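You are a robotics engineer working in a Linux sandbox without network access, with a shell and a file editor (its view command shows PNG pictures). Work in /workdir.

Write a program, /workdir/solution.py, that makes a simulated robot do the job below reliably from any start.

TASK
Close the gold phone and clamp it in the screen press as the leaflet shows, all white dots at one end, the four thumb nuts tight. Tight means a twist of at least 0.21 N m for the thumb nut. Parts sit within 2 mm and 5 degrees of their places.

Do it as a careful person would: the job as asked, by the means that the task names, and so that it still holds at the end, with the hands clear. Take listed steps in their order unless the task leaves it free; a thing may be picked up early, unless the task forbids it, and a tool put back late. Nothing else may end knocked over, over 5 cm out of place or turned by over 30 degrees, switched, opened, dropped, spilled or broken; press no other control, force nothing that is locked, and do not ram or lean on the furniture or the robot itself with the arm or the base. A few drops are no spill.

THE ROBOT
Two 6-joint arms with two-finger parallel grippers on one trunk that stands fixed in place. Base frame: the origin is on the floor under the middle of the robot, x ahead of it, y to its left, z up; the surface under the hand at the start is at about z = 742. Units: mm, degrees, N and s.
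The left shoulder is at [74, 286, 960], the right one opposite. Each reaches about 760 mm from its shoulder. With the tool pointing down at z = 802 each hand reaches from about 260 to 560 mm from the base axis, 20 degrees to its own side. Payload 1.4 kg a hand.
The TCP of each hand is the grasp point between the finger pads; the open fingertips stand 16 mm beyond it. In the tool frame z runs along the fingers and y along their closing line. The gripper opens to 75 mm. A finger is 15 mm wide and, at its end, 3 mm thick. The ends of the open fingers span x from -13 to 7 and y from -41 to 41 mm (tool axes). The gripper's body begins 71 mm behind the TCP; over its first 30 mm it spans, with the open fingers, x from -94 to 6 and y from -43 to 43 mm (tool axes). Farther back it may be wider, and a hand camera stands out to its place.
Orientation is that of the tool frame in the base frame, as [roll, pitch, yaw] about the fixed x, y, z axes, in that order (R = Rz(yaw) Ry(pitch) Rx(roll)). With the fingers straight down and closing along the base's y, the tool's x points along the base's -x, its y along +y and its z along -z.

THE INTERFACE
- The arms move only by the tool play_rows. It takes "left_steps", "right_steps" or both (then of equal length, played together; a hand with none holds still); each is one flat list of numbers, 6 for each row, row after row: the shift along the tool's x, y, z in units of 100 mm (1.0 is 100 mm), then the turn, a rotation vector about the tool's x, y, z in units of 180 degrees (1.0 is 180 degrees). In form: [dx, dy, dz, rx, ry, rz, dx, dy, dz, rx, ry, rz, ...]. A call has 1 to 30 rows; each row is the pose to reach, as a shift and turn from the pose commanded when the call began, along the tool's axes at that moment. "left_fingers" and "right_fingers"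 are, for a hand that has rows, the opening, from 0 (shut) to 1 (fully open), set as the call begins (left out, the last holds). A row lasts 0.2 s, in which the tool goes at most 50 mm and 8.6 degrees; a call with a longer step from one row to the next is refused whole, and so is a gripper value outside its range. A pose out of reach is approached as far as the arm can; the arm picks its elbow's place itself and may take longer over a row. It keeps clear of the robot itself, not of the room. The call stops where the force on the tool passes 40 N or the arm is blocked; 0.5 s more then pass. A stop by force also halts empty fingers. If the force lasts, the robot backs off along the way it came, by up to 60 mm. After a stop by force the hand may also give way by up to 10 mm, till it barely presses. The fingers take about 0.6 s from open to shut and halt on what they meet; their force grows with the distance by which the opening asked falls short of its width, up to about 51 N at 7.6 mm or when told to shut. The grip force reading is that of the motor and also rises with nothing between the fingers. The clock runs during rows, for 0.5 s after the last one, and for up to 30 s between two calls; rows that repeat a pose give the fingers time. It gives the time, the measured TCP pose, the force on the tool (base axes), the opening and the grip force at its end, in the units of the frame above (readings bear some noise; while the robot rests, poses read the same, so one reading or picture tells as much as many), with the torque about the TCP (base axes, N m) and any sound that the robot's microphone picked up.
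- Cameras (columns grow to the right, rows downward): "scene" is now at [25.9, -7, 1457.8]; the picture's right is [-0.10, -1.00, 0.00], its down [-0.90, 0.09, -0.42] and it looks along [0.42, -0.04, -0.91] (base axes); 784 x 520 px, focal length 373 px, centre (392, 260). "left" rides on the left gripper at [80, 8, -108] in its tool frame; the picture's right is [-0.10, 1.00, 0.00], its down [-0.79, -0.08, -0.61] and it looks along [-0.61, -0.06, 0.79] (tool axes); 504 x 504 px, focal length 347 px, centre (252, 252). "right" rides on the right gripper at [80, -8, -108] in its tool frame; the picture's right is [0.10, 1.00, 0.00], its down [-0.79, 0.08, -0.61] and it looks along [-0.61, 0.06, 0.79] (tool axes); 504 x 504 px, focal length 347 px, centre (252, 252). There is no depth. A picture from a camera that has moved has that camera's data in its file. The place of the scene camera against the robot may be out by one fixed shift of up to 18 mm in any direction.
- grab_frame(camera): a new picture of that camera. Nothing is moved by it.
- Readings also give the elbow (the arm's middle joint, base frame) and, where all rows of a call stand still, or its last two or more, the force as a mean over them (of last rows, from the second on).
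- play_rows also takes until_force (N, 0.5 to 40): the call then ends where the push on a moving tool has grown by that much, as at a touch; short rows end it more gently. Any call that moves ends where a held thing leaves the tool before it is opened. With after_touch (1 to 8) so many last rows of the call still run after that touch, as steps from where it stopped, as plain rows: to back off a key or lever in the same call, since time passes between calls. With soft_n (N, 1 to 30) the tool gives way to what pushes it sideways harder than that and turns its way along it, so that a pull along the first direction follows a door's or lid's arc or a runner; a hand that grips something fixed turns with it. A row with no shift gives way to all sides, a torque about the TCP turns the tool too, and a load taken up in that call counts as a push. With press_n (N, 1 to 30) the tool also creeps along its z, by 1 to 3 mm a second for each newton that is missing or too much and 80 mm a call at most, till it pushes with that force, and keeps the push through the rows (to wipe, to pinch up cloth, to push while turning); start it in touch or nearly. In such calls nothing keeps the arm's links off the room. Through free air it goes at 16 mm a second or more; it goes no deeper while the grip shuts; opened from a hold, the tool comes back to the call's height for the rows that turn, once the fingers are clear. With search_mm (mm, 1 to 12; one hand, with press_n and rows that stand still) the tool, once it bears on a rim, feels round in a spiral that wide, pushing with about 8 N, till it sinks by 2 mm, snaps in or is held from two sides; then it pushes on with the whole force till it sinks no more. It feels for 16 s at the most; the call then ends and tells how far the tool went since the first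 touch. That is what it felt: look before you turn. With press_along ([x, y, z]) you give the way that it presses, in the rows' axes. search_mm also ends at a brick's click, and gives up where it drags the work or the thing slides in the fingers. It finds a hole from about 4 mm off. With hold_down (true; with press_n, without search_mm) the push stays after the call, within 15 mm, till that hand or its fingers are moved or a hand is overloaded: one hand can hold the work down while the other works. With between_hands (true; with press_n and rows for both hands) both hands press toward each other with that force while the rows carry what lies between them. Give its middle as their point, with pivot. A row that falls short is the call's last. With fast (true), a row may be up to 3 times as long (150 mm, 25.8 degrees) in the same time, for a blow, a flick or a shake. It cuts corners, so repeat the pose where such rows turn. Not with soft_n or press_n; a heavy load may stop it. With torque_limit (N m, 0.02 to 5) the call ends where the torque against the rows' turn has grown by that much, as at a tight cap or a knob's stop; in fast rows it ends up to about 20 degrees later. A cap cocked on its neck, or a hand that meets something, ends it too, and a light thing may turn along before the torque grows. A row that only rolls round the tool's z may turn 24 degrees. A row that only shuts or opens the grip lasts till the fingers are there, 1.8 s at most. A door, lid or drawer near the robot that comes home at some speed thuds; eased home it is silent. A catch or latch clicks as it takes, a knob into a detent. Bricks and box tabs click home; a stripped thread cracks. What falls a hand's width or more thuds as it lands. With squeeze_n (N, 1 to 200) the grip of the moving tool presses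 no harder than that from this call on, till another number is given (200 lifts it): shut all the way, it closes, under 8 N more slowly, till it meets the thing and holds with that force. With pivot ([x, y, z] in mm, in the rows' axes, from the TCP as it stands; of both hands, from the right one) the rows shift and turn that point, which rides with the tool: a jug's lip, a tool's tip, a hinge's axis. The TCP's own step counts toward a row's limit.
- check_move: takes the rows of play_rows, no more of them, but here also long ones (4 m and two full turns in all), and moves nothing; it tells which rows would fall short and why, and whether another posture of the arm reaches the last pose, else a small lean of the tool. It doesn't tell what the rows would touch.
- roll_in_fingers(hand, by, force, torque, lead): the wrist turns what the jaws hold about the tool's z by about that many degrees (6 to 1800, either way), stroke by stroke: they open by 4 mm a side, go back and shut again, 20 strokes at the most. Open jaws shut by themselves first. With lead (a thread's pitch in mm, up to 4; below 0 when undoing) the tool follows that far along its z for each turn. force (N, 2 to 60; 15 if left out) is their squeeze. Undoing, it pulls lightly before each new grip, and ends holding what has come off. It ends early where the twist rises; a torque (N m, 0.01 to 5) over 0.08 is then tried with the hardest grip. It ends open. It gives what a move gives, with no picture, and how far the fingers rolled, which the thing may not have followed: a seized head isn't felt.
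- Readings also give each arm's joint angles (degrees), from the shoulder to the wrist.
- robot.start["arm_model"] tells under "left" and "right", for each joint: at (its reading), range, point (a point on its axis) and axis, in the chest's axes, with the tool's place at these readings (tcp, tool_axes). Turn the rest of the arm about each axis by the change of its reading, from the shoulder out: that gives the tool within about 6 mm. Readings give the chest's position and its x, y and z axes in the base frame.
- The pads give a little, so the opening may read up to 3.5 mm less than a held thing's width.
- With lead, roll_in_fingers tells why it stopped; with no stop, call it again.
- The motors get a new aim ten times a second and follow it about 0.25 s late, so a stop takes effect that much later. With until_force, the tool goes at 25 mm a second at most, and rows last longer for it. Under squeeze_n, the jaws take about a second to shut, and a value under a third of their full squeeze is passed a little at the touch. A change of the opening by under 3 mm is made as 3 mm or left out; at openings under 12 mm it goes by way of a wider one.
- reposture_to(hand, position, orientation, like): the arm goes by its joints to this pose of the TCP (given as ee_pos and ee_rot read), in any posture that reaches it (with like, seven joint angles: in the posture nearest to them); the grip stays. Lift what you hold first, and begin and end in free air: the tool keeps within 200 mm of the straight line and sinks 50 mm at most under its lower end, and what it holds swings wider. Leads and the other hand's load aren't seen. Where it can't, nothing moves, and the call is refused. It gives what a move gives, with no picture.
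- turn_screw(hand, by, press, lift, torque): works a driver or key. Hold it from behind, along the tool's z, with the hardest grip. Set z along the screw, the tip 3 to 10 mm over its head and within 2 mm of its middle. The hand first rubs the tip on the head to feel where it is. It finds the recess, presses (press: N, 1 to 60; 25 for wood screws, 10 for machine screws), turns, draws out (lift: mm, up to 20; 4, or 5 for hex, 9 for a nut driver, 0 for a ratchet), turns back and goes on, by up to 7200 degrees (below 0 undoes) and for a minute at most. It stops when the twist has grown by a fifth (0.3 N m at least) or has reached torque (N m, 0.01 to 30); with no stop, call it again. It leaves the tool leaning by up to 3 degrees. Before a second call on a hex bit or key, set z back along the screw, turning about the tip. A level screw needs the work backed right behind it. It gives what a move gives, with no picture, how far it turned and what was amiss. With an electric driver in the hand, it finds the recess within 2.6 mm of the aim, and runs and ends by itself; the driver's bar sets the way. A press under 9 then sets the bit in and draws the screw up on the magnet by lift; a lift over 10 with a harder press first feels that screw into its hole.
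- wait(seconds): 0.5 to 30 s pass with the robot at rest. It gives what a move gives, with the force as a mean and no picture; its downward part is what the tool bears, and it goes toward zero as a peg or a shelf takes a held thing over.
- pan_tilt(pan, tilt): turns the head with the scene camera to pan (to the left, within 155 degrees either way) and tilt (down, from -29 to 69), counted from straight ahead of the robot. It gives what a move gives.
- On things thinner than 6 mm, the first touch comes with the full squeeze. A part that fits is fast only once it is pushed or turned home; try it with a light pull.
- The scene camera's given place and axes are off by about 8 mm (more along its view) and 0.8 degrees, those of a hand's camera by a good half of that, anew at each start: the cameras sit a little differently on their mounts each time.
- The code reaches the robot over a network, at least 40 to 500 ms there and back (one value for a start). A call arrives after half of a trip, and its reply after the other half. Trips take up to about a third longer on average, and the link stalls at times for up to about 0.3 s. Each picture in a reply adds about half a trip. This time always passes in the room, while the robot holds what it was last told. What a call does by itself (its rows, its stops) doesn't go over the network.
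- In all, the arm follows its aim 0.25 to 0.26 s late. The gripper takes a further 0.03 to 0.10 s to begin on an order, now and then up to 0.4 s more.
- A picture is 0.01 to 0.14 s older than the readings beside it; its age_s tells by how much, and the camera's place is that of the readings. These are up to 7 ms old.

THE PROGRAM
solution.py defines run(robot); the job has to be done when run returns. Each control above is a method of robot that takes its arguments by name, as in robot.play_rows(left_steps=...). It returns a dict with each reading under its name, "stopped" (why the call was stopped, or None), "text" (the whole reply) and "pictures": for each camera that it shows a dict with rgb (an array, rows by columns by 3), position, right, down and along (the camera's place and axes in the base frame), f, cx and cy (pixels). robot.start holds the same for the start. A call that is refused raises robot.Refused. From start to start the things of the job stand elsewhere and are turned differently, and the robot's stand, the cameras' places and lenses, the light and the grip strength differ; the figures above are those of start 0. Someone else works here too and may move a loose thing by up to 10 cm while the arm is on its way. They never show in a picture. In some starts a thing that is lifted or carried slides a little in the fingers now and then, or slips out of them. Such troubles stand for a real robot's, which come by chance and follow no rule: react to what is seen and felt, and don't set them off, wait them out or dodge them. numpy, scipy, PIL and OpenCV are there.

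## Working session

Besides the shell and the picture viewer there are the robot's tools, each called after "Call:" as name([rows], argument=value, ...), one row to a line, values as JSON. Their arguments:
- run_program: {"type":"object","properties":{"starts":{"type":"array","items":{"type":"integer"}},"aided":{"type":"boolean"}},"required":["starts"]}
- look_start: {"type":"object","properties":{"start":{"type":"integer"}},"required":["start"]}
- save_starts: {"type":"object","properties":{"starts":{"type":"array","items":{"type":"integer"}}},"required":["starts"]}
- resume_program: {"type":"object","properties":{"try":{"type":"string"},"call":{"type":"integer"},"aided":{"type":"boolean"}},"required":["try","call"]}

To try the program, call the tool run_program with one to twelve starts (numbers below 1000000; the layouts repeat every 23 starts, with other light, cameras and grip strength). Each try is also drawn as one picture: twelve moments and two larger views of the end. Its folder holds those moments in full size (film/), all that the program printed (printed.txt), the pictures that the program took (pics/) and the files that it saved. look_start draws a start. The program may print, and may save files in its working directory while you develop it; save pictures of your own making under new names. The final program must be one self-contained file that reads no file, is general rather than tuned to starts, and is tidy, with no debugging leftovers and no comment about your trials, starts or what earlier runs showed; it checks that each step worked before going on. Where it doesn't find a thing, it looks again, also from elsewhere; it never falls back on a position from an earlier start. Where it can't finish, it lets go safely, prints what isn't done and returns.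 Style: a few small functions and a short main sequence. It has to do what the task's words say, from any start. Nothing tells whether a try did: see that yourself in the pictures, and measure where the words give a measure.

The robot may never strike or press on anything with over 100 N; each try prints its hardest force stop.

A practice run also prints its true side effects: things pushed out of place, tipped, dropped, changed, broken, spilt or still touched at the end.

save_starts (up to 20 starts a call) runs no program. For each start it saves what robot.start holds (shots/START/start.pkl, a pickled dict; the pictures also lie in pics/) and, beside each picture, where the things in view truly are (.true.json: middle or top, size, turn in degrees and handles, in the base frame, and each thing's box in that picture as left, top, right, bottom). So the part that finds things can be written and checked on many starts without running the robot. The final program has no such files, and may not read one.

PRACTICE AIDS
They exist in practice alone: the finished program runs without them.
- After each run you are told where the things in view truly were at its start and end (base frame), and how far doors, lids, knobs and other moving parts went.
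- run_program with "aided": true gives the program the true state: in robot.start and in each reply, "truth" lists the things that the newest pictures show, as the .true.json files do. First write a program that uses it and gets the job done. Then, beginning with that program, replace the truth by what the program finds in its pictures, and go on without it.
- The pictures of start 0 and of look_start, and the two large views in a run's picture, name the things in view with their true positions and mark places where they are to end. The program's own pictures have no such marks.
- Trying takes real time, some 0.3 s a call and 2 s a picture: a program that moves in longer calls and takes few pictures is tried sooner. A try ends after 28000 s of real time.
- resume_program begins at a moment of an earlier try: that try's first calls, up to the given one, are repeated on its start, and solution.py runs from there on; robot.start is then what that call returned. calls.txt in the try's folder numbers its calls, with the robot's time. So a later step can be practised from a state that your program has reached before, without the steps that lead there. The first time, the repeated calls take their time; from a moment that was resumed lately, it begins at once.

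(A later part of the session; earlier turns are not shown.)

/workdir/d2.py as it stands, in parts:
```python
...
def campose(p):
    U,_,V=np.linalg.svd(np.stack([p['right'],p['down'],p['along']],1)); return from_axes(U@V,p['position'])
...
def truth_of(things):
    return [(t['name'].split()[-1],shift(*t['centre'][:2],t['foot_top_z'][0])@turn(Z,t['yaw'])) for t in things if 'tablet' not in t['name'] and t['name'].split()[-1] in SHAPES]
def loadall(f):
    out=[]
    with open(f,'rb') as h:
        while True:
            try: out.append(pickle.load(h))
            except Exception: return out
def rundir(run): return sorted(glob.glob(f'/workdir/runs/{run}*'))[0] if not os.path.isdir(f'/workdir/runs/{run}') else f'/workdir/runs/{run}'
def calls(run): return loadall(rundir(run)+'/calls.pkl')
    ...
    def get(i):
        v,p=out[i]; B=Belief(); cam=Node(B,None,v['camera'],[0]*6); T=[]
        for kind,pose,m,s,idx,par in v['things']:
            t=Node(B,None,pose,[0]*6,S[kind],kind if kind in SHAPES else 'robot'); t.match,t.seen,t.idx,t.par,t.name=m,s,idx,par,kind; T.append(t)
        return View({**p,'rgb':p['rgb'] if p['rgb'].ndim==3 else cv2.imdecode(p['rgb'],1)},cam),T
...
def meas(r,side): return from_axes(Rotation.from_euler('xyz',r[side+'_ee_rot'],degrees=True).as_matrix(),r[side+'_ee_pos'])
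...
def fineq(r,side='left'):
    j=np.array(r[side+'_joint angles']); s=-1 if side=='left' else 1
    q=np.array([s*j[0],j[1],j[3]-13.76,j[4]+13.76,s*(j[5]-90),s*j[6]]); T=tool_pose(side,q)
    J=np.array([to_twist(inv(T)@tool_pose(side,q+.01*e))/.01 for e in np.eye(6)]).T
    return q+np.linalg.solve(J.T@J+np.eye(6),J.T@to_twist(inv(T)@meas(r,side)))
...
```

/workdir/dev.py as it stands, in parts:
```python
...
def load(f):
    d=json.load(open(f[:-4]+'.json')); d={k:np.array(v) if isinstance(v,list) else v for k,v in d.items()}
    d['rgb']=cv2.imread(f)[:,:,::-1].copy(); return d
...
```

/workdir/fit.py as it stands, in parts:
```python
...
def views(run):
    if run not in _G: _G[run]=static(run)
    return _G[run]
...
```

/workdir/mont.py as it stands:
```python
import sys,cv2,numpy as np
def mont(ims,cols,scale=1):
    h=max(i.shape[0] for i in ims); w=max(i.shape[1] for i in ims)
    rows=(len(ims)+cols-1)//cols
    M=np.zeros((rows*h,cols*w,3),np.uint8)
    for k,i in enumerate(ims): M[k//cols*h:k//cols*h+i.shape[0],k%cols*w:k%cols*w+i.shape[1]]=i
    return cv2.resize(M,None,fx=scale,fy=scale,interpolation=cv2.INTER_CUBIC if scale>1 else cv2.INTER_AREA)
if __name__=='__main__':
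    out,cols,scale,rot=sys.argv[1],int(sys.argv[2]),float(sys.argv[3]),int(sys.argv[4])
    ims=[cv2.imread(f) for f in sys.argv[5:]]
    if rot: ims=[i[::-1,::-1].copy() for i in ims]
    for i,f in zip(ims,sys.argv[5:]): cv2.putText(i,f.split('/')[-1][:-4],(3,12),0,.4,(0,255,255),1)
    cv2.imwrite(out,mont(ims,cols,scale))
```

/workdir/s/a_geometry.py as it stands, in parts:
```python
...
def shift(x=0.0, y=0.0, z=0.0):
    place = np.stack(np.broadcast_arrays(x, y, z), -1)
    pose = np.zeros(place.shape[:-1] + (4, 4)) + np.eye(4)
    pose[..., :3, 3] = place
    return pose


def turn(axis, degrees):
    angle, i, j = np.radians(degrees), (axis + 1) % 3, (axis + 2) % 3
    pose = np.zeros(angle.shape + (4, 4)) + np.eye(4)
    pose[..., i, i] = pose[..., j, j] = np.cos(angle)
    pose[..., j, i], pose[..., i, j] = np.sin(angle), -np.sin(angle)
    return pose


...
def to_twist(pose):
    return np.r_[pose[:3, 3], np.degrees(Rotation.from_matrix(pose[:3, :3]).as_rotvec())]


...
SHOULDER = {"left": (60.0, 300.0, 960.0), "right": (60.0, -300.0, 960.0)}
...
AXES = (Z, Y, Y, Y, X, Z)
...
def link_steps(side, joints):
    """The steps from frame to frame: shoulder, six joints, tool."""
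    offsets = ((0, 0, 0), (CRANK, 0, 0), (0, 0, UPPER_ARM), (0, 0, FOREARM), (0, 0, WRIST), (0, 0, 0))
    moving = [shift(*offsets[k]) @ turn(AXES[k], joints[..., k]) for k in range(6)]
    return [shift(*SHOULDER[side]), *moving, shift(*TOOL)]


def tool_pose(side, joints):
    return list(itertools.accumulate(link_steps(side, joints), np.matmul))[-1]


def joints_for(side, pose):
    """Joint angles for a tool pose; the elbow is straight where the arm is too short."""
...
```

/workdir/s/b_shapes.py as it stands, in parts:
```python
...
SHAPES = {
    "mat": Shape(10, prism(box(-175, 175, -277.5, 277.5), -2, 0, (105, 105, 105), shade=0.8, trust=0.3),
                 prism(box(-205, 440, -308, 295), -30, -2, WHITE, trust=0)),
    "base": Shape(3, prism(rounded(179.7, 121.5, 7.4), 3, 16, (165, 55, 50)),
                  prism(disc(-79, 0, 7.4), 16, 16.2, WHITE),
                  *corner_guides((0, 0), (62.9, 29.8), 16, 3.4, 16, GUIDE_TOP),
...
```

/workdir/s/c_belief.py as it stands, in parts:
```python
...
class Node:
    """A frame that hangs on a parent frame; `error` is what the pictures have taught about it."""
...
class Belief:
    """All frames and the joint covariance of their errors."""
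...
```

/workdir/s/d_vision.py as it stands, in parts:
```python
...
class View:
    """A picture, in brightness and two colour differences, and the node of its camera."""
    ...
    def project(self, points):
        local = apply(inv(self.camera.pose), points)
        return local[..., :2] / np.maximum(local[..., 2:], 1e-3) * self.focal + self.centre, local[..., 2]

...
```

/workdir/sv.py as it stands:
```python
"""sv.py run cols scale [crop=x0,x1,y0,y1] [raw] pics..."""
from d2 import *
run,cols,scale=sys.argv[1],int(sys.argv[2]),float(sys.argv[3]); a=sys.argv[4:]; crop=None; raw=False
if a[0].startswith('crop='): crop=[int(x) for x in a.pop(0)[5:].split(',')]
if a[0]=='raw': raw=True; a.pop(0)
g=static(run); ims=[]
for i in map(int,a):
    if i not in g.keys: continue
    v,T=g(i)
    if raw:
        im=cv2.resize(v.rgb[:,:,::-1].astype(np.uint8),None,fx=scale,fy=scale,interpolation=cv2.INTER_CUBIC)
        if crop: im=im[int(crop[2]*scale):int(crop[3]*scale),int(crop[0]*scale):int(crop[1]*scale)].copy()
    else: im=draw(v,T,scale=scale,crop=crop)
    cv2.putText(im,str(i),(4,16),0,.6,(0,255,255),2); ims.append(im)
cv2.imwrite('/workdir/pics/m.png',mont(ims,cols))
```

View /workdir/pics/m.png

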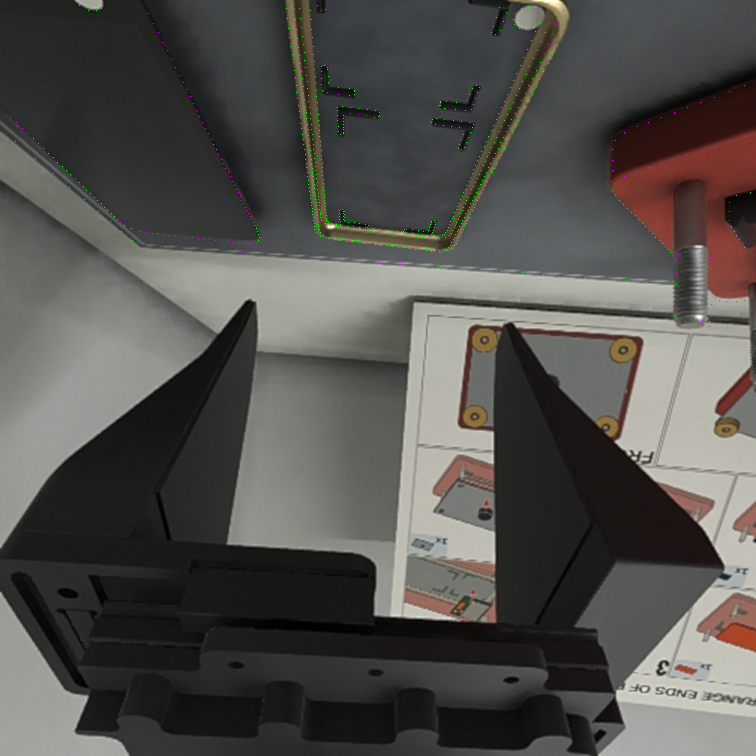

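```bash
cd /workdir && cat > t10.py <<'E'
from d2 import *
for run in ('020_start0','020_start3','020_start4','020_start7','020_start9','020_start11'):
    C=calls(run); V={v['call']:v for v in loadall(rundir(run)+'/views.pkl')}
    print(run)
    for k,(name,kw,r,n) in enumerate(C):
        if name=='grab_frame' and kw['camera']!='scene' and C[k-1][0]=='play_rows':
            side=kw['camera']; p=r['pictures'][side]; prev=C[k-1]
            mount=inv(meas(C[0][2],side))@campose(C[0][2]['pictures'][side])
            d=to_twist(inv(meas(prev[2],side)@mount)@campose(p))
            q=joints_for(side,meas(prev[2],side))
            T=[t for t in V[n]['things'] if t[0] in SHAPES]; sc=sum(t[2]*t[3] for t in T)/sum(t[3] for t in T)
            if prev[1].get('fast') or q[2]<45: print(' ',n,side,'fast' if prev[1].get('fast') else '    ',q.round(),'moved %.1f mm %.2f deg'%(norm(d[:3]),norm(d[3:])),'age',p['age_s'],'match %.2f'%sc)
E
python3 t10.py | cut -c1-200
```

```text
020_start0
  33 left fast [-50.  55.  52.  65.   3.  16.] moved 1.0 mm 0.24 deg age 0.04 match 1.00
  65 right fast [ 25.  67.  32.  56. -11. -23.] moved 0.7 mm 0.19 deg age 0.05 match 0.88
  71 right      [ 25.  70.  31.  54. -11. -23.] moved 0.4 mm 0.11 deg age 0.019 match 0.85
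  85 left fast [-47.  45.  69.  65.  -8. -98.] moved 1.0 mm 0.02 deg age 0.043 match 0.96
  99 left fast [-43.  43.  73.  60.  -7. -74.] moved 0.3 mm 0.08 deg age 0.045 match 0.97
  121 left fast [-30.  52.  54.  68.   5.  30.] moved 1.2 mm 0.07 deg age 0.033 match 0.93
  146 right fast [10. 34. 94. 34. 37. 70.] moved 1.2 mm 0.03 deg age 0.042 match 0.82
  163 left fast [-48.  42.  77.  60.   0. -99.] moved 1.4 mm 0.25 deg age 0.027 match 0.95
  185 right fast [10. 46. 69. 61. -0. 29.] moved 0.4 mm 0.10 deg age 0.023 match 0.95
  208 left fast [-45.  50.  61.  60.   0.  -6.] moved 0.6 mm 0.16 deg age 0.032 match 0.81
020_start3
  27 left fast [-29.  36.  87.  52.  -6. -63.] moved 0.6 mm 0.09 deg age 0.054 match 0.94
  33 left      [-7. 57. 43. 72.  7. 39.] moved 1.0 mm 0.06 deg age 0.027 match 0.89
  56 left      [-7. 60. 43. 72.  6. 39.] moved 0.8 mm 0.08 deg age 0.033 match 0.91
  60 right fast [33. 73. 29. 29. -7. -5.] moved 2.1 mm 0.20 deg age 0.049 match 0.71
  67 right      [33. 75. 31. 25. -7. -5.] moved 0.8 mm 0.07 deg age 0.031 match 0.57
  80 left fast [-28.  38.  83.  55.  -6. -71.] moved 1.0 mm 0.11 deg age 0.053 match 0.95
  98 left      [-7. 57. 43. 72.  7. 39.] moved 1.1 mm 0.09 deg age 0.053 match 0.89
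  128 left fast [-7. 57. 44. 71.  6. 39.] moved 1.3 mm 0.15 deg age 0.027 match 0.89
  137 left      [-7. 58. 42. 73.  6. 39.] moved 2.1 mm 0.17 deg age 0.022 match 0.89
  154 left      [-7. 61. 44. 68.  6. 39.] moved 1.0 mm 0.09 deg age 0.038 match 0.84
  157 left      [-7. 59. 41. 73.  6. 39.] moved 1.0 mm 0.04 deg age 0.035 match 0.86
  160 left fast [-7. 58. 43. 72.  6. 39.] moved 1.0 mm 0.13 deg age 0.037 match 0.88
  165 left      [-7. 60. 45. 67.  6. 39.] moved 0.9 mm 0.07 deg age 0.051 match 0.82
  168 left      [-7. 58. 42. 73.  6. 39.] moved 1.2 mm 0.11 deg age 0.051 match 0.88
  185 left      [-7. 58. 44. 71.  6. 39.] moved 1.5 mm 0.03 deg age 0.048 match 0.89
  188 left fast [-28.  68.  26.  70.  11.  35.] moved 1.3 mm 0.11 deg age 0.055 match 0.85
  193 left      [-28.  70.  30.  65.  11.  35.] moved 1.0 mm 0.05 deg age 0.046 match 0.78
  207 left fast [-24.  51.  59.  67.  10.  82.] moved 1.5 mm 0.06 deg age 0.05 match 0.94
  244 right fast [ 22.  64.  36.  64.  -5. -16.] moved 2.6 mm 0.31 deg age 0.037 match 0.94
  249 right      [ 22.  66.  38.  59.  -4. -16.] moved 0.3 mm 0.02 deg age 0.047 match 0.13
  264 left fast [-34.  28. 100.  36.   9.  27.] moved 1.3 mm 0.10 deg age 0.053 match 0.80
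  297 left fast [-6. 53. 51. 59. 12. 39.] moved 1.2 mm 0.11 deg age 0.034 match 0.89
020_start4
  33 left fast [-47.  46.  70.  49.   1.  -8.] moved 0.7 mm 0.13 deg age 0.028 match 0.90
  39 left      [-28.  56.  45.  66.  -5. -27.] moved 0.8 mm 0.14 deg age 0.046 match 0.91
  71 right fast [ 21.  74.  24.  51. -11. -11.] moved 5.0 mm 1.02 deg age 0.041 match 0.01
  80 right fast [ 21.  74.  24.  51. -11. -11.] moved 5.4 mm 1.35 deg age 0.048 match 0.01
  89 right fast [ 21.  74.  25.  49. -11. -11.] moved 4.4 mm 0.94 deg age 0.032 match 0.02
  98 right fast [ 21.  74.  25.  51. -11. -11.] moved 9.5 mm 1.88 deg age 0.039 match 0.02
  107 right fast [ 21.  74.  24.  52. -11. -11.] moved 3.5 mm 0.61 deg age 0.046 match 0.01
  116 right fast [ 21.  74.  24.  51. -11. -11.] moved 4.6 mm 0.77 deg age 0.054 match 0.01
  125 right fast [ 21.  75.  23.  50. -11. -11.] moved 1.1 mm 0.12 deg age 0.038 match 0.01
020_start7
  33 left fast [-50.  66.  31.  74.  -3. -15.] moved 1.1 mm 0.10 deg age 0.028 match 0.92
  37 left      [-50.  69.  31.  70.  -2. -16.] moved 0.7 mm 0.14 deg age 0.036 match 0.82
  65 right fast [ 25.  68.  35.  42. -12. -19.] moved 1.8 mm 0.20 deg age 0.024 match 0.81
  74 right      [ 25.  71.  35.  38. -11. -19.] moved 1.1 mm 0.10 deg age 0.033 match 0.78
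  88 left fast [-50.  44.  72.  54.  -0.  -2.] moved 1.0 mm 0.09 deg age 0.016 match 0.93
  118 right fast [11. 46. 70. 51.  0. -9.] moved 0.7 mm 0.14 deg age 0.02 match 0.91
020_start9
  8 right      [42. 48. 44. 88. -0.  0.] moved 0.5 mm 0.06 deg age 0.047 match 0.95
  14 right      [ 28.  54.  42.  91. -18. -49.] moved 0.9 mm 0.08 deg age 0.034 match 0.93
  33 left fast [-43.  38.  83.  42.   1.   5.] moved 0.8 mm 0.05 deg age 0.028 match 0.89
  43 left      [-22.  60.  37.  74. -13. -49.] moved 0.5 mm 0.13 deg age 0.023 match 0.91
  46 left      [-21.  62.  40.  68. -13. -49.] moved 0.4 mm 0.10 deg age 0.025 match 0.91
  58 left      [-22.  63.  42.  66. -13. -49.] moved 0.8 mm 0.09 deg age 0.046 match 0.90
  61 left      [-22.  61.  39.  71. -13. -49.] moved 0.7 mm 0.11 deg age 0.044 match 0.93
  65 right fast [28. 73. 24. 38. -9. -9.] moved 1.4 mm 0.37 deg age 0.021 match 0.00
  74 right fast [28. 74. 21. 40. -9. -9.] moved 3.4 mm 0.69 deg age 0.037 match 0.04
  83 right fast [28. 76. 17. 41. -9. -9.] moved 11.2 mm 1.41 deg age 0.023 match 0.02
020_start11
  14 right      [ 32.  52.  44.  91. -19. -52.] moved 1.0 mm 0.13 deg age 0.046 match 0.91
  33 left fast [-44.  37.  85.  56.   6.  67.] moved 0.9 mm 0.11 deg age 0.026 match 0.83
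  86 right fast [ 32.  70.  30.  38. -11. -12.] moved 3.8 mm 0.62 deg age 0.026 match 0.09
  95 right fast [ 32.  70.  29.  38. -12. -12.] moved 1.8 mm 0.31 deg age 0.05 match 0.61
  98 right      [ 32.  73.  30.  34. -12. -12.] moved 0.5 mm 0.02 deg age 0.048 match 0.51
  111 left fast [-34.  42.  76.  61.  -9. -83.] moved 0.6 mm 0.11 deg age 0.05 match 0.94
```

```bash
cd /workdir && cat > t10.py <<'E'
from d2 import *
for run in ('020_start0','020_start3','020_start7'):
    C=calls(run)
    D={}
    for k,(name,kw,r,n) in enumerate(C):
        if name=='grab_frame' and kw['camera']!='scene' and C[k-1][0]=='play_rows':
            side=kw['camera']; p=r['pictures'][side]; prev=C[k-1]
            mount=inv(meas(C[0][2],side))@campose(C[0][2]['pictures'][side])
            d=to_twist(inv(meas(prev[2],side)@mount)@campose(p))
            d2=to_twist(inv(tool_pose(side,fineq(prev[2],side))@mount)@campose(p))
            kind='still' if len(prev[1][side+'_steps'])==6 else 'ease' if len(prev[1][side+'_steps'])==18 else 'move'
            D.setdefault((side,kind),[]).append(np.r_[d,d2[:3]])
    for k in sorted(D): print(run,k,len(D[k]),np.mean(D[k],0),np.std(D[k],0))
print(p['position'].tolist(),p['along'].tolist(),r.keys())
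E
python3 t10.py | cut -c1-200
```

```text
020_start0 ('left', 'ease') 11 [-0.32 -0.78 -0.43 -0.11  0.04  0.03 -0.36 -0.79 -0.43] [0.22 0.34 0.27 0.06 0.03 0.05 0.2  0.31 0.26]
020_start0 ('left', 'move') 13 [-0.34 -0.77 -0.29 -0.09 -0.   -0.01 -0.34 -0.76 -0.28] [0.36 0.4  0.36 0.07 0.06 0.08 0.37 0.37 0.37]
020_start0 ('left', 'still') 12 [-0.25 -0.59 -0.23 -0.05  0.02  0.   -0.26 -0.61 -0.23] [0.2  0.42 0.42 0.05 0.05 0.03 0.19 0.4  0.42]
020_start0 ('right', 'ease') 4 [ 0.47 -0.24 -0.2   0.09  0.02  0.01  0.46 -0.25 -0.2 ] [0.49 0.28 0.1  0.05 0.03 0.06 0.47 0.25 0.1 ]
020_start0 ('right', 'move') 9 [ 0.25 -0.07 -0.1   0.05  0.01 -0.01  0.27 -0.07 -0.1 ] [0.57 0.4  0.49 0.08 0.05 0.1  0.54 0.4  0.49]
020_start0 ('right', 'still') 7 [ 0.04  0.02  0.03  0.03 -0.03 -0.03  0.07  0.02  0.03] [0.3  0.25 0.43 0.04 0.02 0.02 0.29 0.25 0.43]
020_start3 ('left', 'ease') 15 [ 0.69 -0.33 -0.16 -0.02 -0.04  0.02  0.68 -0.34 -0.16] [0.43 0.23 0.19 0.04 0.04 0.04 0.45 0.21 0.19]
020_start3 ('left', 'move') 18 [ 0.57 -0.45 -0.21 -0.   -0.05  0.01  0.56 -0.45 -0.21] [0.57 0.23 0.25 0.05 0.03 0.04 0.55 0.21 0.25]
020_start3 ('left', 'still') 18 [ 0.65 -0.32 -0.33 -0.02 -0.04  0.    0.64 -0.31 -0.32] [0.53 0.37 0.29 0.05 0.05 0.03 0.49 0.37 0.28]
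020_start3 ('right', 'ease') 2 [ 0.37  0.87  1.   -0.05 -0.06 -0.    0.29  0.93  1.01] [0.03 0.43 0.64 0.02 0.04 0.02 0.02 0.35 0.63]
020_start3 ('right', 'move') 6 [ 0.49  0.36  0.98 -0.   -0.01  0.05  0.5   0.36  0.98] [0.38 1.16 0.42 0.14 0.06 0.05 0.36 1.15 0.41]
020_start3 ('right', 'still') 4 [ 0.07  0.26  0.4  -0.03 -0.01  0.04  0.13  0.31  0.41] [0.18 0.24 0.15 0.02 0.01 0.02 0.17 0.23 0.15]
020_start7 ('left', 'ease') 4 [-0.59  0.61  0.09  0.05  0.02  0.02 -0.57  0.66  0.09] [0.26 0.21 0.19 0.04 0.06 0.02 0.28 0.17 0.18]
020_start7 ('left', 'move') 6 [-0.46  0.74  0.09  0.05  0.04  0.01 -0.44  0.77  0.09] [0.25 0.07 0.18 0.03 0.05 0.01 0.22 0.07 0.18]
020_start7 ('left', 'still') 6 [-0.44  0.66  0.    0.07  0.05  0.03 -0.4   0.62 -0.  ] [0.09 0.2  0.29 0.04 0.04 0.03 0.05 0.19 0.3 ]
020_start7 ('right', 'ease') 1 [ 0.24 -0.4  -0.03 -0.06 -0.01  0.07  0.23 -0.35 -0.02] [0. 0. 0. 0. 0. 0. 0. 0. 0.]
020_start7 ('right', 'move') 4 [-0.2  -0.2   0.69 -0.09 -0.1   0.03 -0.25 -0.19  0.69] [0.69 0.38 0.61 0.06 0.09 0.08 0.67 0.36 0.61]
020_start7 ('right', 'still') 6 [-0.24 -0.16  0.28 -0.06 -0.06  0.02 -0.26 -0.11  0.29] [0.3  0.22 0.24 0.03 0.02 0.04 0.27 0.12 0.24]
[413.8, -257.2, 842.2] [0.735, 0.2972, -0.6095] dict_keys(['stopped', 'text', 'taken', 'truth', 'pictures'])
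```

```bash
cd /workdir && grep -v "steer" runs/020_start7/log.txt | tail -32 | cut -c1-230; tail -5 runs/020_start7/calls.txt | cut -c1-200; cat runs/020_start7/printed.txt | tail -20 | cut -c1-400; ls runs/020_start7
```

```text
[84 130s] route 15.00 0.00 7.33 [12.88 78.72]
[86 135s] route 15.00 0.00 12.89 [59.63 12.89]
[88 139s]   pic 21 mat:1.00/5 robot:0.82/40 robot:0.79/54 base:0.78/85 pad:0.84/42 phone:0.98/324
[88 139s] find phone [322.17 -28.72 741.87] -45.02 0.98 323.56 0.72
[88 139s] find phone [322.17 -28.72 741.87] 134.98 0.74 321.91 0.59
[90 144s]   pick miss [-0.72 -0.6   0.64  0.16  0.04 -0.21]
[91 145s]   grip phone 57.50 57.50
[92 145s]   pic 22 robot:0.38/31 robot:0.97/34 base:0.66/51 pad:0.71/18 phone:0.93/301
[92 145s]   held [-0.78  0.02  1.03 -0.1  -0.29  0.07]
[93 147s] route 10.00 0.00 -0.00 [16.55 -0.  ]
[95 150s]   pic 23 robot:0.97/36 robot:0.89/37 base:0.89/132 pad:0.85/23 phone:0.94/308 batte:0.97/36 nut:0.99/50
[97 152s]   pic 24 robot:0.71/35 robot:0.99/38 base:0.87/158 pad:0.39/15 phone:0.91/308
[111 169s]   pic 25 robot:0.66/39 robot:0.99/38 base:0.89/169 pad:0.46/18 phone:0.92/308
[111 169s]   misfit phone [ 0.42  0.55  0.75  0.47  0.   -0.01] 0.92
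[114 172s]   pic 26 robot:0.91/49 robot:0.76/50 base:0.90/179 pad:0.71/19 phone:0.95/327 nut:1.00/19
[114 172s]   misfit phone [ 0.69  0.38  1.18  0.18  0.02 -0.04] 0.95
[114 172s] MARK phone
[114 172s] plan board right direct off -0 az -90 lean 16 0.01 0.03 0.39 [11. 50. 71. 45. -0. -9.] [48. 59. 49. 59.  3.  1.]
[114 172s] route 6.00 0.00 -11.13 [-11.13  61.63]
[116 177s] route 6.00 1.90 18.31 [78.4  18.31]
[118 181s]   pic 27 mat:0.98/10 robot:0.79/38 robot:0.78/47 scree:0.52/6 batte:0.83/127 nut:0.87/78 nut:0.99/74 nut:0.97/70 board:0.94/167
[118 181s] find board [ 497.25 -220.55  742.07] -71.75 0.94 166.78 0.78
[131 198s]   pick miss [ 1.44 -0.35  0.76  0.28 -0.21  0.02]
[132 200s]   grip board 29.20 29.30
[133 200s]   pic 28 mat:0.97/7 robot:0.98/33 robot:0.50/42 batte:1.00/77 nut:0.90/56 nut:0.96/48 nut:0.78/27 board:0.87/138
[133 200s]   held [-3.75 -0.23  1.77  0.54 -1.33 -0.08]
[134 201s] route 10.00 0.00 0.92 [20.86  0.92]
[135 204s] STOPPED stopped in row 7 (right hand): the held thing left the tool; the commanded pose is now the measured one
[135 204s] TROUBLE the right arm was stopped: stopped in row 7 (right hand): the held thing left the tool; the commanded pose is now the measured one
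[135 204s] MARK trouble
[137 206s] route 10.00 1.90 76.39 [87.85 79.83]
[141 211s]   pic 29 mat:0.74/24 base:0.95/163 plate:1.00/135 pad:0.95/27 pad:1.00/38 scree:0.93/41 phone:0.94/177 batte:0.88/73 nut:1.00/36 nut:1.00/33 nut:1.00/40 nut:0.96/32 board:0.00/87
137 206.0 s play_rows
138 208.4 s play_rows
139 209.5 s pan_tilt
140 210.6 s wait
141 210.7 s grab_frame
Not done: the board is lost
calls.pkl
calls.txt
film
film.png
log.txt
mark_114.pkl
mark_135.pkl
mark_30.pkl
mark_61.pkl
pics
printed.txt
solution.py
views.pkl
```

```bash
cd /workdir && grep -v "steer\|find\| pic \|route" runs/020_start3/log.txt | cut -c1-200
```

```text
[24 49s] MARK calibrated
[24 49s] plan pad left direct off -17 az 180 lean 8 0.01 0.31 0.37 [-29.  40.  89.  46.  -5. -63.] [-7. 61. 46. 66.  6. 39.]
[28 56s]   pick miss [ 0.87 -0.4   0.18 -0.27 -0.    0.08]
[29 58s]   grip pad 57.70 57.20
[30 58s]   held [ 0.36 -0.04  0.23  0.05 -0.21  0.12]
[53 88s]   misfit pad [-0.09  0.42  0.62 -0.18  0.11 -0.04] 0.91
[56 92s]   misfit pad [ 0.2   0.22  0.83 -0.05 -0.04 -0.12] 0.97
[56 92s] MARK pad
[56 92s] plan phone right via off -42 az 180 lean 48 2.51 0.31 5.64 [33. 77. 28. 26. -8. -5.] [ 50.  42. 101. -12.   3.   5.]
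[65 111s]   pick miss [-0.21 -0.72 -1.03 -0.17 -0.13 -0.03]
[66 113s]   grip phone 57.50 57.00
[67 113s]   held [-0.97 -0.25 -0.07 -0.28 -0.21 -0.07]
[74 123s]   misfit phone [ 0.75 -0.79  1.11  0.18 -0.07  0.05] 0.76
[76 127s] plan phone left direct off -17 az 180 lean 8 0.01 0.31 0.37 [-28.  43.  83.  50.  -6. -71.] [-7. 60. 46. 66.  6. 39.]
[93 154s]   pick miss [ 4.17 -1.81 -0.36 -0.54 -0.57  0.13]
[94 156s]   grip phone 57.50 57.50
[95 156s]   held [-0.68  0.02  0.11  0.14 -0.77  0.27]
[122 192s]   misfit phone [ 0.02  0.01  0.71  0.38 -0.04 -0.07] 0.85
[125 196s]   misfit phone [-0.03 -0.32  1.29  0.19 -0.12  0.14] 0.92
[125 196s] MARK phone
[125 196s] plan phone left direct off -17 az 180 lean 8 0.10 0.31 0.40 [-7. 59. 46. 66.  6. 39.] [-7. 60. 46. 66.  6. 39.]
[132 204s]   pick miss [ 0.06 -0.14 -0.71  0.09 -0.25 -0.13]
[133 206s]   grip phone 57.50 57.20
[134 206s]   held [-0.09  0.06 -0.62  0.2   0.15 -0.18]
[154 230s]   misfit phone [ 0.33  0.39  0.9   0.   -0.03  0.25] 0.86
[157 234s]   misfit phone [ 0.21  0.44  1.52  0.04 -0.14  0.25] 0.91
[157 234s] MARK phone
[157 234s] plan phone left direct off -17 az 180 lean 8 0.10 0.31 0.41 [-7. 60. 46. 66.  6. 39.] [-7. 60. 46. 66.  6. 39.]
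[163 242s]   pick miss [ 0.78  0.22  1.33 -0.47 -0.58  0.15]
[164 243s]   grip phone 57.50 57.50
[165 243s]   held [ 0.44  0.01  1.01  0.11  0.52 -0.23]
[182 264s]   misfit phone [ 0.25  0.46  0.87  0.37 -0.05  0.05] 0.88
[185 267s]   misfit phone [ 0.33  0.46  1.16  0.12 -0.06  0.06] 0.93
[185 267s] MARK phone
[185 267s] plan board left via off 4 az -0 lean 16 0.29 0.04 2.08 [-28.  71.  29.  65.  11.  35.] [-22.  49.  72.  42.  -0.  -5.]
[191 278s]   pick miss [ 0.36 -0.23 -0.68 -0.06  0.2  -0.14]
[192 280s]   grip board 35.60 35.00
[193 280s]   held [ 1.08 -0.   -0.81 -0.21 -0.27 -0.36]
[202 291s]   misfit board [ 0.98  0.27  1.2   0.34 -0.2  -0.03] 0.76
[204 295s] plan board left direct off -0 az -90 lean 8 0.01 0.04 0.07 [-24.  55.  61.  62.  10.  82.] [ -2.  53.  58.  62.  -5. -46.]
[220 316s]   pick miss [ 0.11 -1.25 -0.41  0.01  0.09 -0.25]
[221 318s]   grip board 29.20 29.20
[222 318s]   held [ 1.22 -0.08 -0.51 -0.42 -0.53 -0.26]
[237 341s]   misfit board [-0.36  0.72 -0.32  0.22  0.74 -0.17] 0.75
[240 345s]   misfit board [-0.41  0.27 -0.13 -0.09  0.65 -0.38] 0.89
[240 345s] MARK board
[240 345s] plan battery right via off 21 az -0 lean 16 0.25 0.38 2.47 [ 22.  67.  37.  60.  -5. -16.] [ 49.  58.  53.  63. -15. -69.]
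[247 360s]   pick miss [-0.4  -0.59  1.18 -0.21  0.52  0.05]
[248 361s]   grip battery 33.80 33.00
[249 361s]   held [-0.99 -0.    1.31  0.02 -0.74 -0.  ]
[258 374s]   misfit battery [ 0.71 -0.11  1.54  0.39  0.03 -0.03] 0.94
[260 377s] plan battery left direct off -10 az 180 lean 16 0.01 0.38 0.49 [-34.  33. 101.  29.   9.  27.] [-7. 58. 49. 59. 11. 38.]
[271 396s]   pick miss [ 0.43 -0.95  0.06 -0.02 -0.03 -0.21]
[272 398s]   grip battery 33.80 33.00
[273 398s]   held [-3.47  0.05  0.72 -0.04 -0.74 -0.05]
[291 422s]   misfit battery [-0.64  0.3   0.34 -0.1   0.62 -0.02] 0.64
[294 426s]   misfit battery [-0.92  0.36  0.63  0.02 -2.28 -0.03] 0.80
[294 426s] MARK battery
[294 426s] plan battery left direct off -10 az 180 lean 16 0.12 0.38 0.50 [-6. 55. 54. 54. 12. 39.] [-7. 58. 49. 58. 11. 38.]
[301 435s]   pick miss [ 1.    0.17  1.04 -0.33 -0.47  0.06]
[302 437s]   grip battery 33.80 33.00
[303 437s]   held [ 2.47  0.11 -0.05  0.28 -0.23 -0.31]
[317 454s]   misfit battery [ 0.1  -0.22  0.52 -0.89 -0.1  -0.09] 0.67
[320 458s]   misfit battery [ 0.33 -0.16  0.49 -0.78 -0.81  0.07] 0.75
[320 458s] MARK battery
```

```bash
cd /workdir && python3 sv.py 020_start7 1 3 crop=330,700,150,400 29
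```

```text
(no output)
```

View /workdir/pics/m.png

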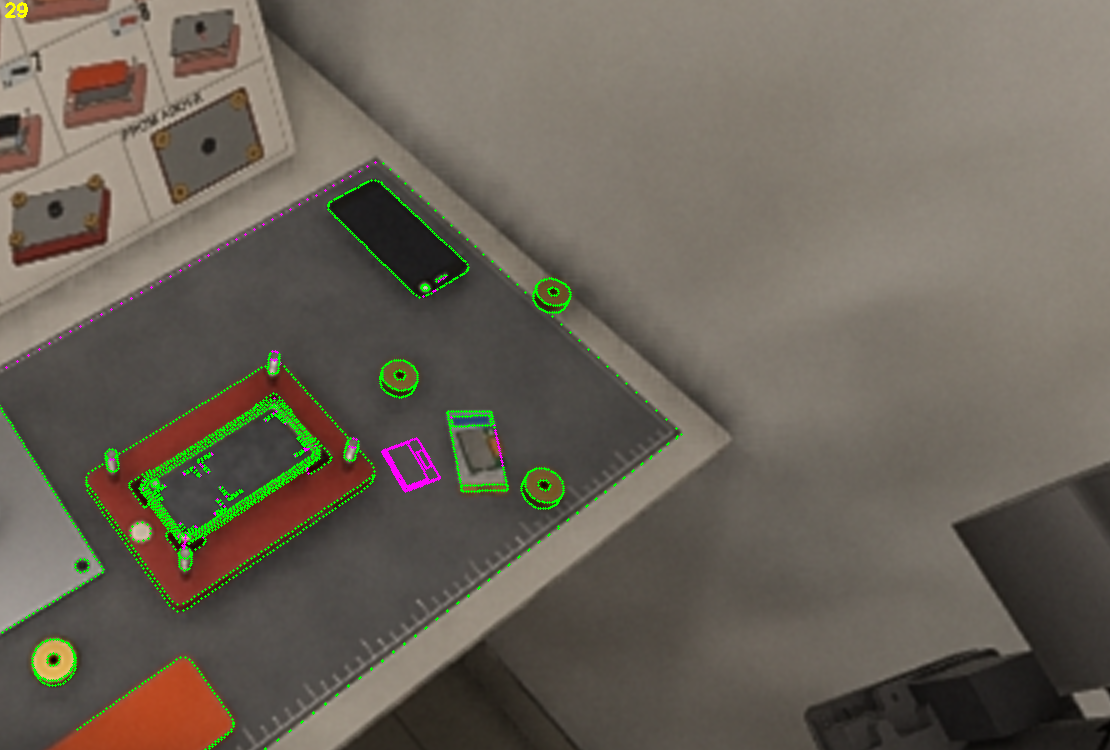

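```bash
cd /workdir
cat > t10.py <<'E'
from d2 import *
for run in ('020_start0','020_start3','020_start4','020_start7','020_start9','020_start11'):
    C=calls(run); ms=sorted(glob.glob(rundir(run)+'/mark_*'),key=lambda f:int(f.split('_')[-1][:-4]))
    for f in (ms[0],ms[-1]):
        s=pickle.load(open(f,'rb')); N=s['nodes']
        def pose(i): p,l,e=N[i]; return (np.eye(4) if p is None else pose(p))@l@e
        tr=dict(truth_of(C[5][2]['truth']))
        i0=len(N)-13; W=tr['base']@inv(pose(i0))
        print(run,'world',to_twist(inv(tr['base'])@pose(i0))[[0,1,2,5]],'L',(W@pose(1))[:3,3]-SHOULDER['left'],'R',(W@pose(12))[:3,3]-SHOULDER['right'],[round(float(to_twist(N[i0][2])[3+a]),1) for b in (2,13) for i0,a in zip(range(b,b+6),AXES)])
E
python3 t10.py | cut -c1-250; cat t8.py | head -50; ls shots
```

```text
020_start0 world [-15.79  16.35  -0.14   0.03] L [-0.5  -9.15  2.01] R [18.16 -4.1   1.19] [0.7, 0.2, 0.9, -0.5, 0.9, 5.8, 0.5, 0.4, 1.1, 2.5, -0.1, -2.4]
020_start0 world [-16.28  16.85  -0.24  -0.  ] L [-0.64 -8.37  2.26] R [17.34 -4.73  0.9 ] [0.5, 0.3, 0.7, -0.4, 0.9, 5.7, 0.5, 1.7, 0.3, 2.8, -0.1, -2.2]
020_start3 world [ 6.41 13.18 -0.1   0.18] L [ 5.3  -4.25 -1.93] R [ 0.31 -2.4   1.37] [0.2, 0.5, 0.2, 1.5, -1.6, -2.4, -0.2, 0.8, -0.5, 0.8, -0.5, -2.1]
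020_start3 world [ 7.22 13.07 -0.15  0.02] L [ 6.55 -4.07 -0.83] R [ 6.96 -2.42 -0.15] [0.0, 1.1, 0.3, 1.2, -1.6, -2.6, 0.1, 0.9, 1.1, 0.0, -0.5, -1.9]
020_start4 world [16.28 -6.76 -0.12  0.35] L [0.14 0.12 2.16] R [-25.83   7.56   4.31] [-0.3, -0.3, 0.8, -1.1, -2.1, 1.4, -0.7, 0.0, 1.0, -6.1, -1.6, -3.3]
020_start4 world [16.23 -7.08 -0.13  0.23] L [0.41 0.01 4.23] R [-25.71   7.67   4.3 ] [-0.4, 0.2, 0.9, -1.4, -2.2, 1.5, -0.8, 0.0, 1.0, -6.0, -1.6, -3.3]
020_start7 world [ -5.41 -12.08  -0.13  -0.12] L [8.46 0.45 0.2 ] R [-5.93 -4.36  2.36] [0.1, -0.3, 1.6, 0.5, 0.2, -3.7, -0.2, -0.3, 0.3, -2.4, -1.3, 1.7]
020_start7 world [ -5.81 -11.88  -0.16  -0.1 ] L [ 9.52  1.99 -0.04] R [-6.72 -5.79  3.07] [-0.2, 0.2, 1.6, 0.6, 0.2, -4.0, -0.1, 0.4, -0.1, -2.4, -1.4, 1.9]
020_start9 world [12.83 10.74 -0.12  0.11] L [ 0.32 -0.13 -0.65] R [19.87 -1.73 -2.79] [0.3, -0.2, 1.2, -0.8, -0.0, -3.7, -0.1, 0.1, 0.8, 4.0, -1.6, -3.7]
020_start9 world [12.54 10.59 -0.17  0.11] L [0.09 0.49 0.35] R [20.14 -1.49 -2.78] [0.3, 0.3, 0.9, -0.8, -0.1, -3.5, -0.1, 0.1, 0.7, 4.0, -1.6, -3.7]
020_start11 world [-0.82 12.85 -0.13  0.12] L [-1.4   1.39  3.31] R [11.46  4.72 -3.13] [0.4, 0.9, 0.6, -1.5, 2.3, 3.7, -0.5, -0.5, 0.8, 3.1, 0.1, -0.7]
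020_start11 world [-0.73 12.97 -0.09  0.12] L [-0.32  0.62  0.92] R [10.92  4.39 -1.72] [0.3, 0.7, 0.4, -0.9, 2.4, 3.5, -0.5, -0.5, 0.4, 3.2, -0.1, -0.7]
from d2 import *
import resource
class Fake:
    def __init__(s,run):
        s.C=calls(run); s.start=s.C[0][2]; s.i=0
    def __getattr__(s,name):
        def call(**kw):
            s.i+=1
            while s.C[s.i][0]!=name: s.i+=1
            r=s.C[s.i][2]
            for p in r.get('pictures',{}).values():
                if p['rgb'].ndim<3: p['rgb']=cv2.imdecode(p['rgb'],1)
            return r
        return call
if __name__=='__main__':
    r=Fake(sys.argv[1]); r.C=r.C[:40]; b=Bench(r); fold_arms(b); survey(b); print(b.arms[0].correction(np.array([1,1,0,0,0,0.])),b.arms[0].sag())
0
1
10
11
12
13
14
15
16
17
18
19
2
20
21
22
3
4
5
6
7
8
9
```

```bash
cd /workdir && cat > t10.py <<'E'
from d2 import *
ims=[]
for n in (4,9):
    st=pickle.load(open(f'shots/{n}/start.pkl','rb')); p=st['pictures']['scene']
    B=Belief(); v=View(p,Node(B,None,campose(p),[0]*6))
    im=cv2.resize(np.clip((p['rgb'][:,:,::-1]/255.)**.6*255,0,255).astype(np.uint8),None,fx=1.8,fy=1.8)
    for side in ('left','right'):
        q=joints_for(side,meas(st,side)); L=list(itertools.accumulate(link_steps(side,q),np.matmul))
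        P=[np.array(SHOULDER[side])-(0,0,67)]+[l[:3,3] for l in L]
        px=(v.project(np.array(P))[0]+.5)*1.8
        cv2.polylines(im,[px.astype(int)],False,(0,255,255),1)
        for x in px: cv2.circle(im,tuple(map(int,x)),4,(0,0,255),1)
    px=(v.project(np.array([(155,-435,893),(155,435,893)]))[0]+.5)*1.8; cv2.polylines(im,[px.astype(int)],False,(0,255,0),1)
    ims.append(im)
cv2.imwrite('pics/m.png',mont(ims,1))
E
python3 t10.py
```

```text
(no output)
```

View /workdir/pics/m.png

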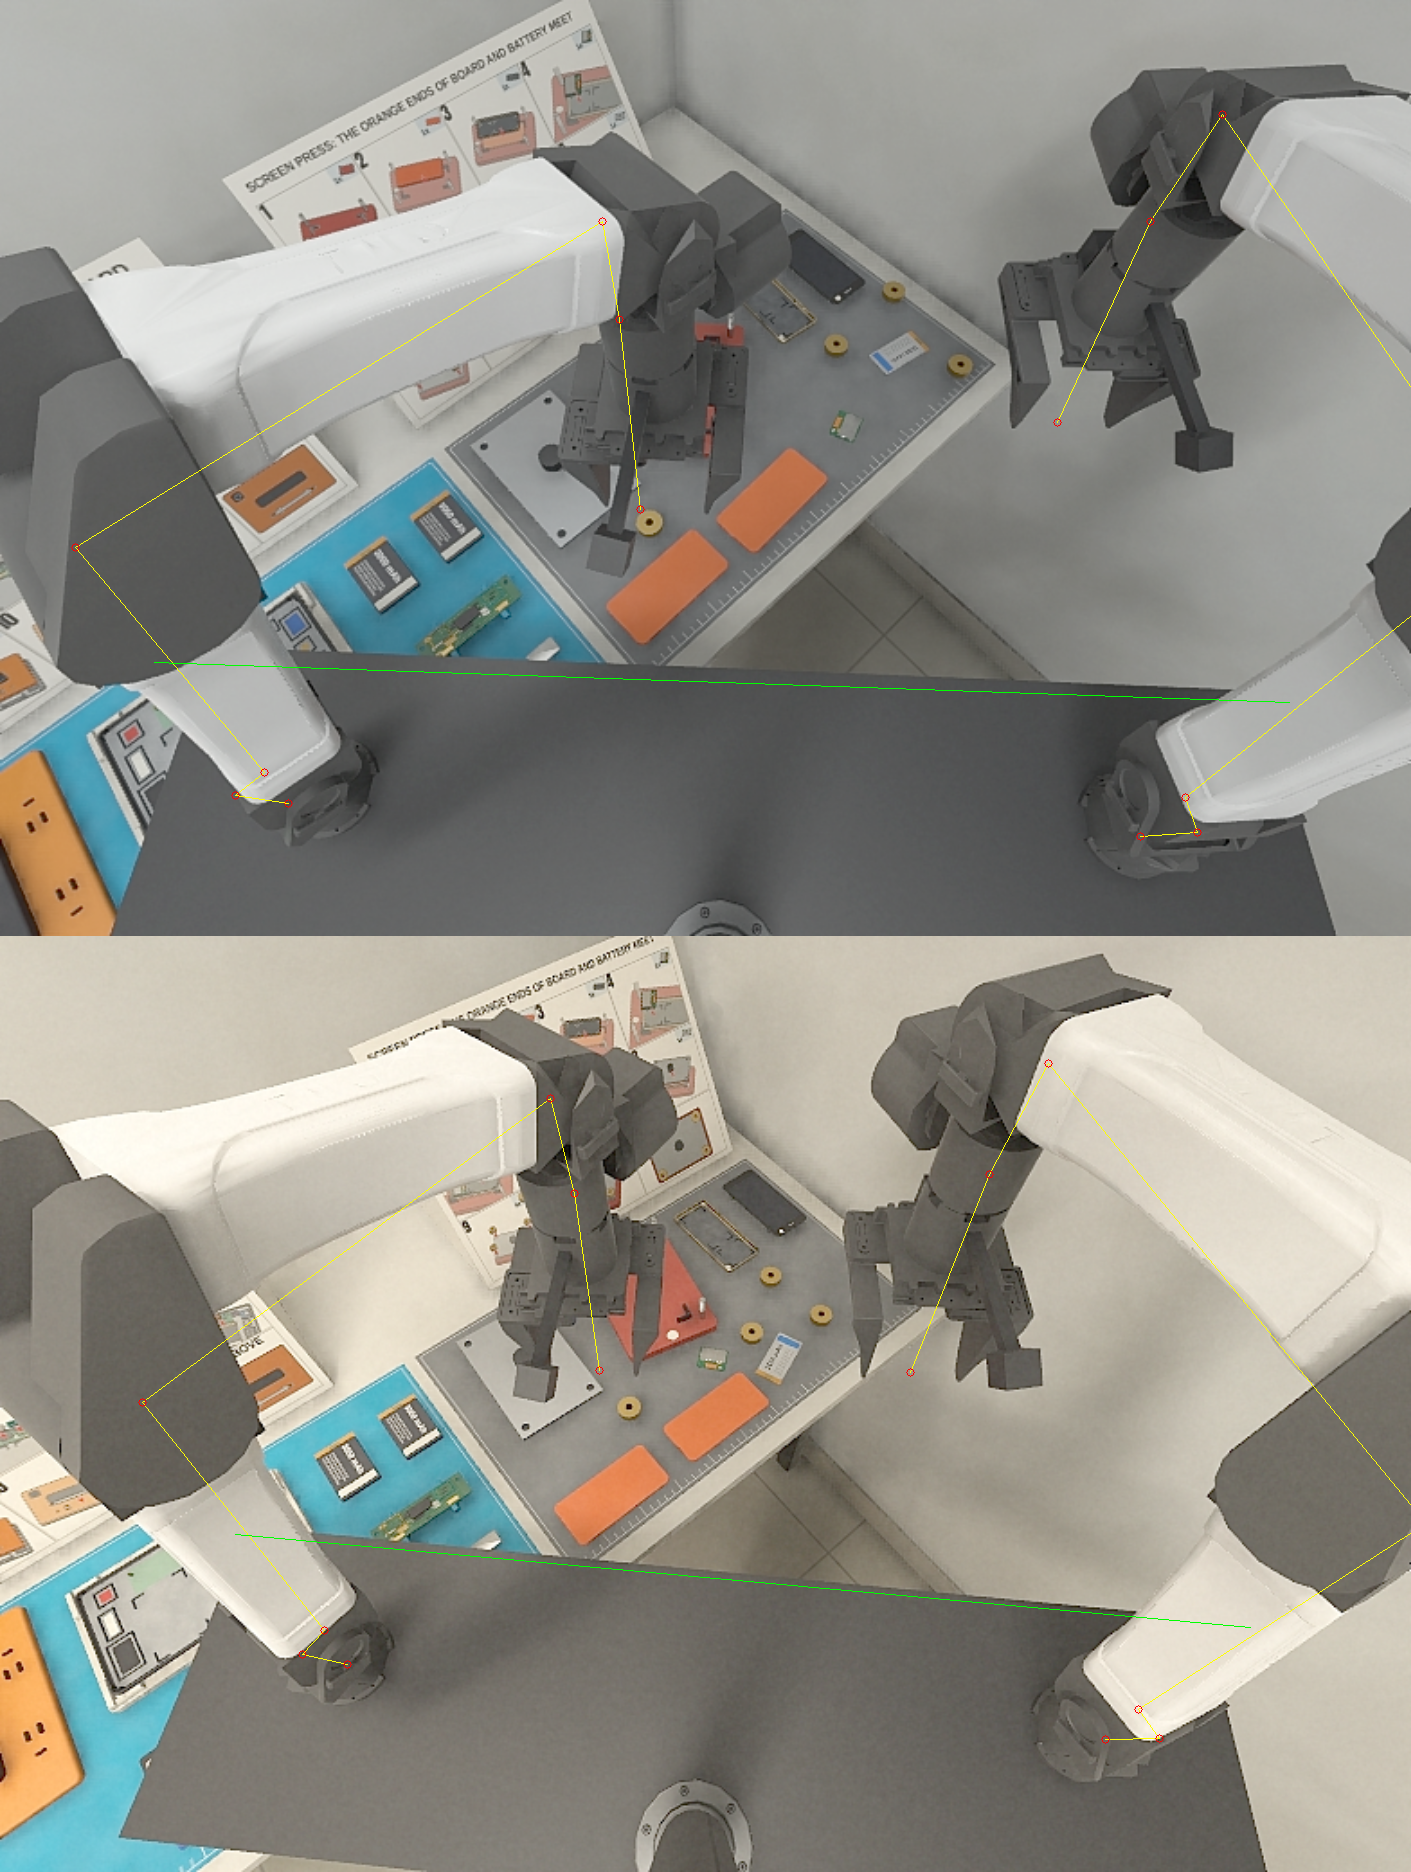

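```bash
cd /workdir && cat > errdata.py <<'E'
from d2 import *
def errdata(run):
    C=calls(run); V=loadall(rundir(run)+'/views.pkl'); Cn={c[3]:c for c in C}; out=[]
    tr=truth_of(C[5][2]['truth'])
    v=[v for v in V if v['call']<=30][-1]; A=[];B=[]
    for t in v['things']:
        if t[0] in SHAPES and t[0] not in('mat','screen'):
            c=min([p for k,p in tr if k==t[0]],key=lambda p:norm(p[:2,3]-t[1][:2,3])); A.append(t[1][:2,3]);B.append(c[:2,3])
    A,B=np.array(A),np.array(B); a,b=A-A.mean(0),B-B.mean(0); th=np.degrees(np.arctan2((a[:,0]*b[:,1]-a[:,1]*b[:,0]).sum(),(a*b).sum()))
    W=shift(*B.mean(0))@turn(Z,th)@shift(*-A.mean(0)); mat=W@v['things'][0][1]
    for v in V:
        name,kw,r,n=Cn[v['call']]
        if name!='grab_frame' or kw['camera']=='scene': continue
        side=kw['camera']; T=[t for t in v['things'] if t[0] in SHAPES]; sc=sum(t[2]*t[3] for t in T)/sum(t[3] for t in T)
        tool=mat@inv(v['things'][0][1])@[t[1] for t in v['things'] if t[0]=='palm'][side=='right']
        if sc>.7: out.append((n,side,meas(Cn[n-1][2],side),tool))
    return out
if __name__=='__main__':
  for run in sys.argv[2:]:
    print(run)
    for n,side,R,T in errdata(run):
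        if side==sys.argv[1]:
            q=joints_for(side,R); print(n,q.round(),'dp',(T[:3,3]-R[:3,3]).round(1),'dr',to_twist(T@inv(R))[3:].round(1),'dq',(joints_for(side,T)-q).round(1))
E
python3 errdata.py right 020_start0 020_start4 020_start9 020_start11 020_start7
```

```text
020_start0Traceback (most recent call last):
  File "/workdir/errdata.py", line 21, in <module>
    for n,side,R,T in errdata(run):
                      ~~~~~~~^^^^^
  File "/workdir/errdata.py", line 16, in errdata
    if sc>.7: out.append((n,side,meas(Cn[n-1][2],side),tool))
                                 ~~~~^^^^^^^^^^^^^^^^^
  File "/workdir/d2.py", line 44, in meas
    def meas(r,side): return from_axes(Rotation.from_euler('xyz',r[side+'_ee_rot'],degrees=True).as_matrix(),r[side+'_ee_pos'])
                                                                 ~^^^^^^^^^^^^^^^^
KeyError: 'right_ee_rot'
```

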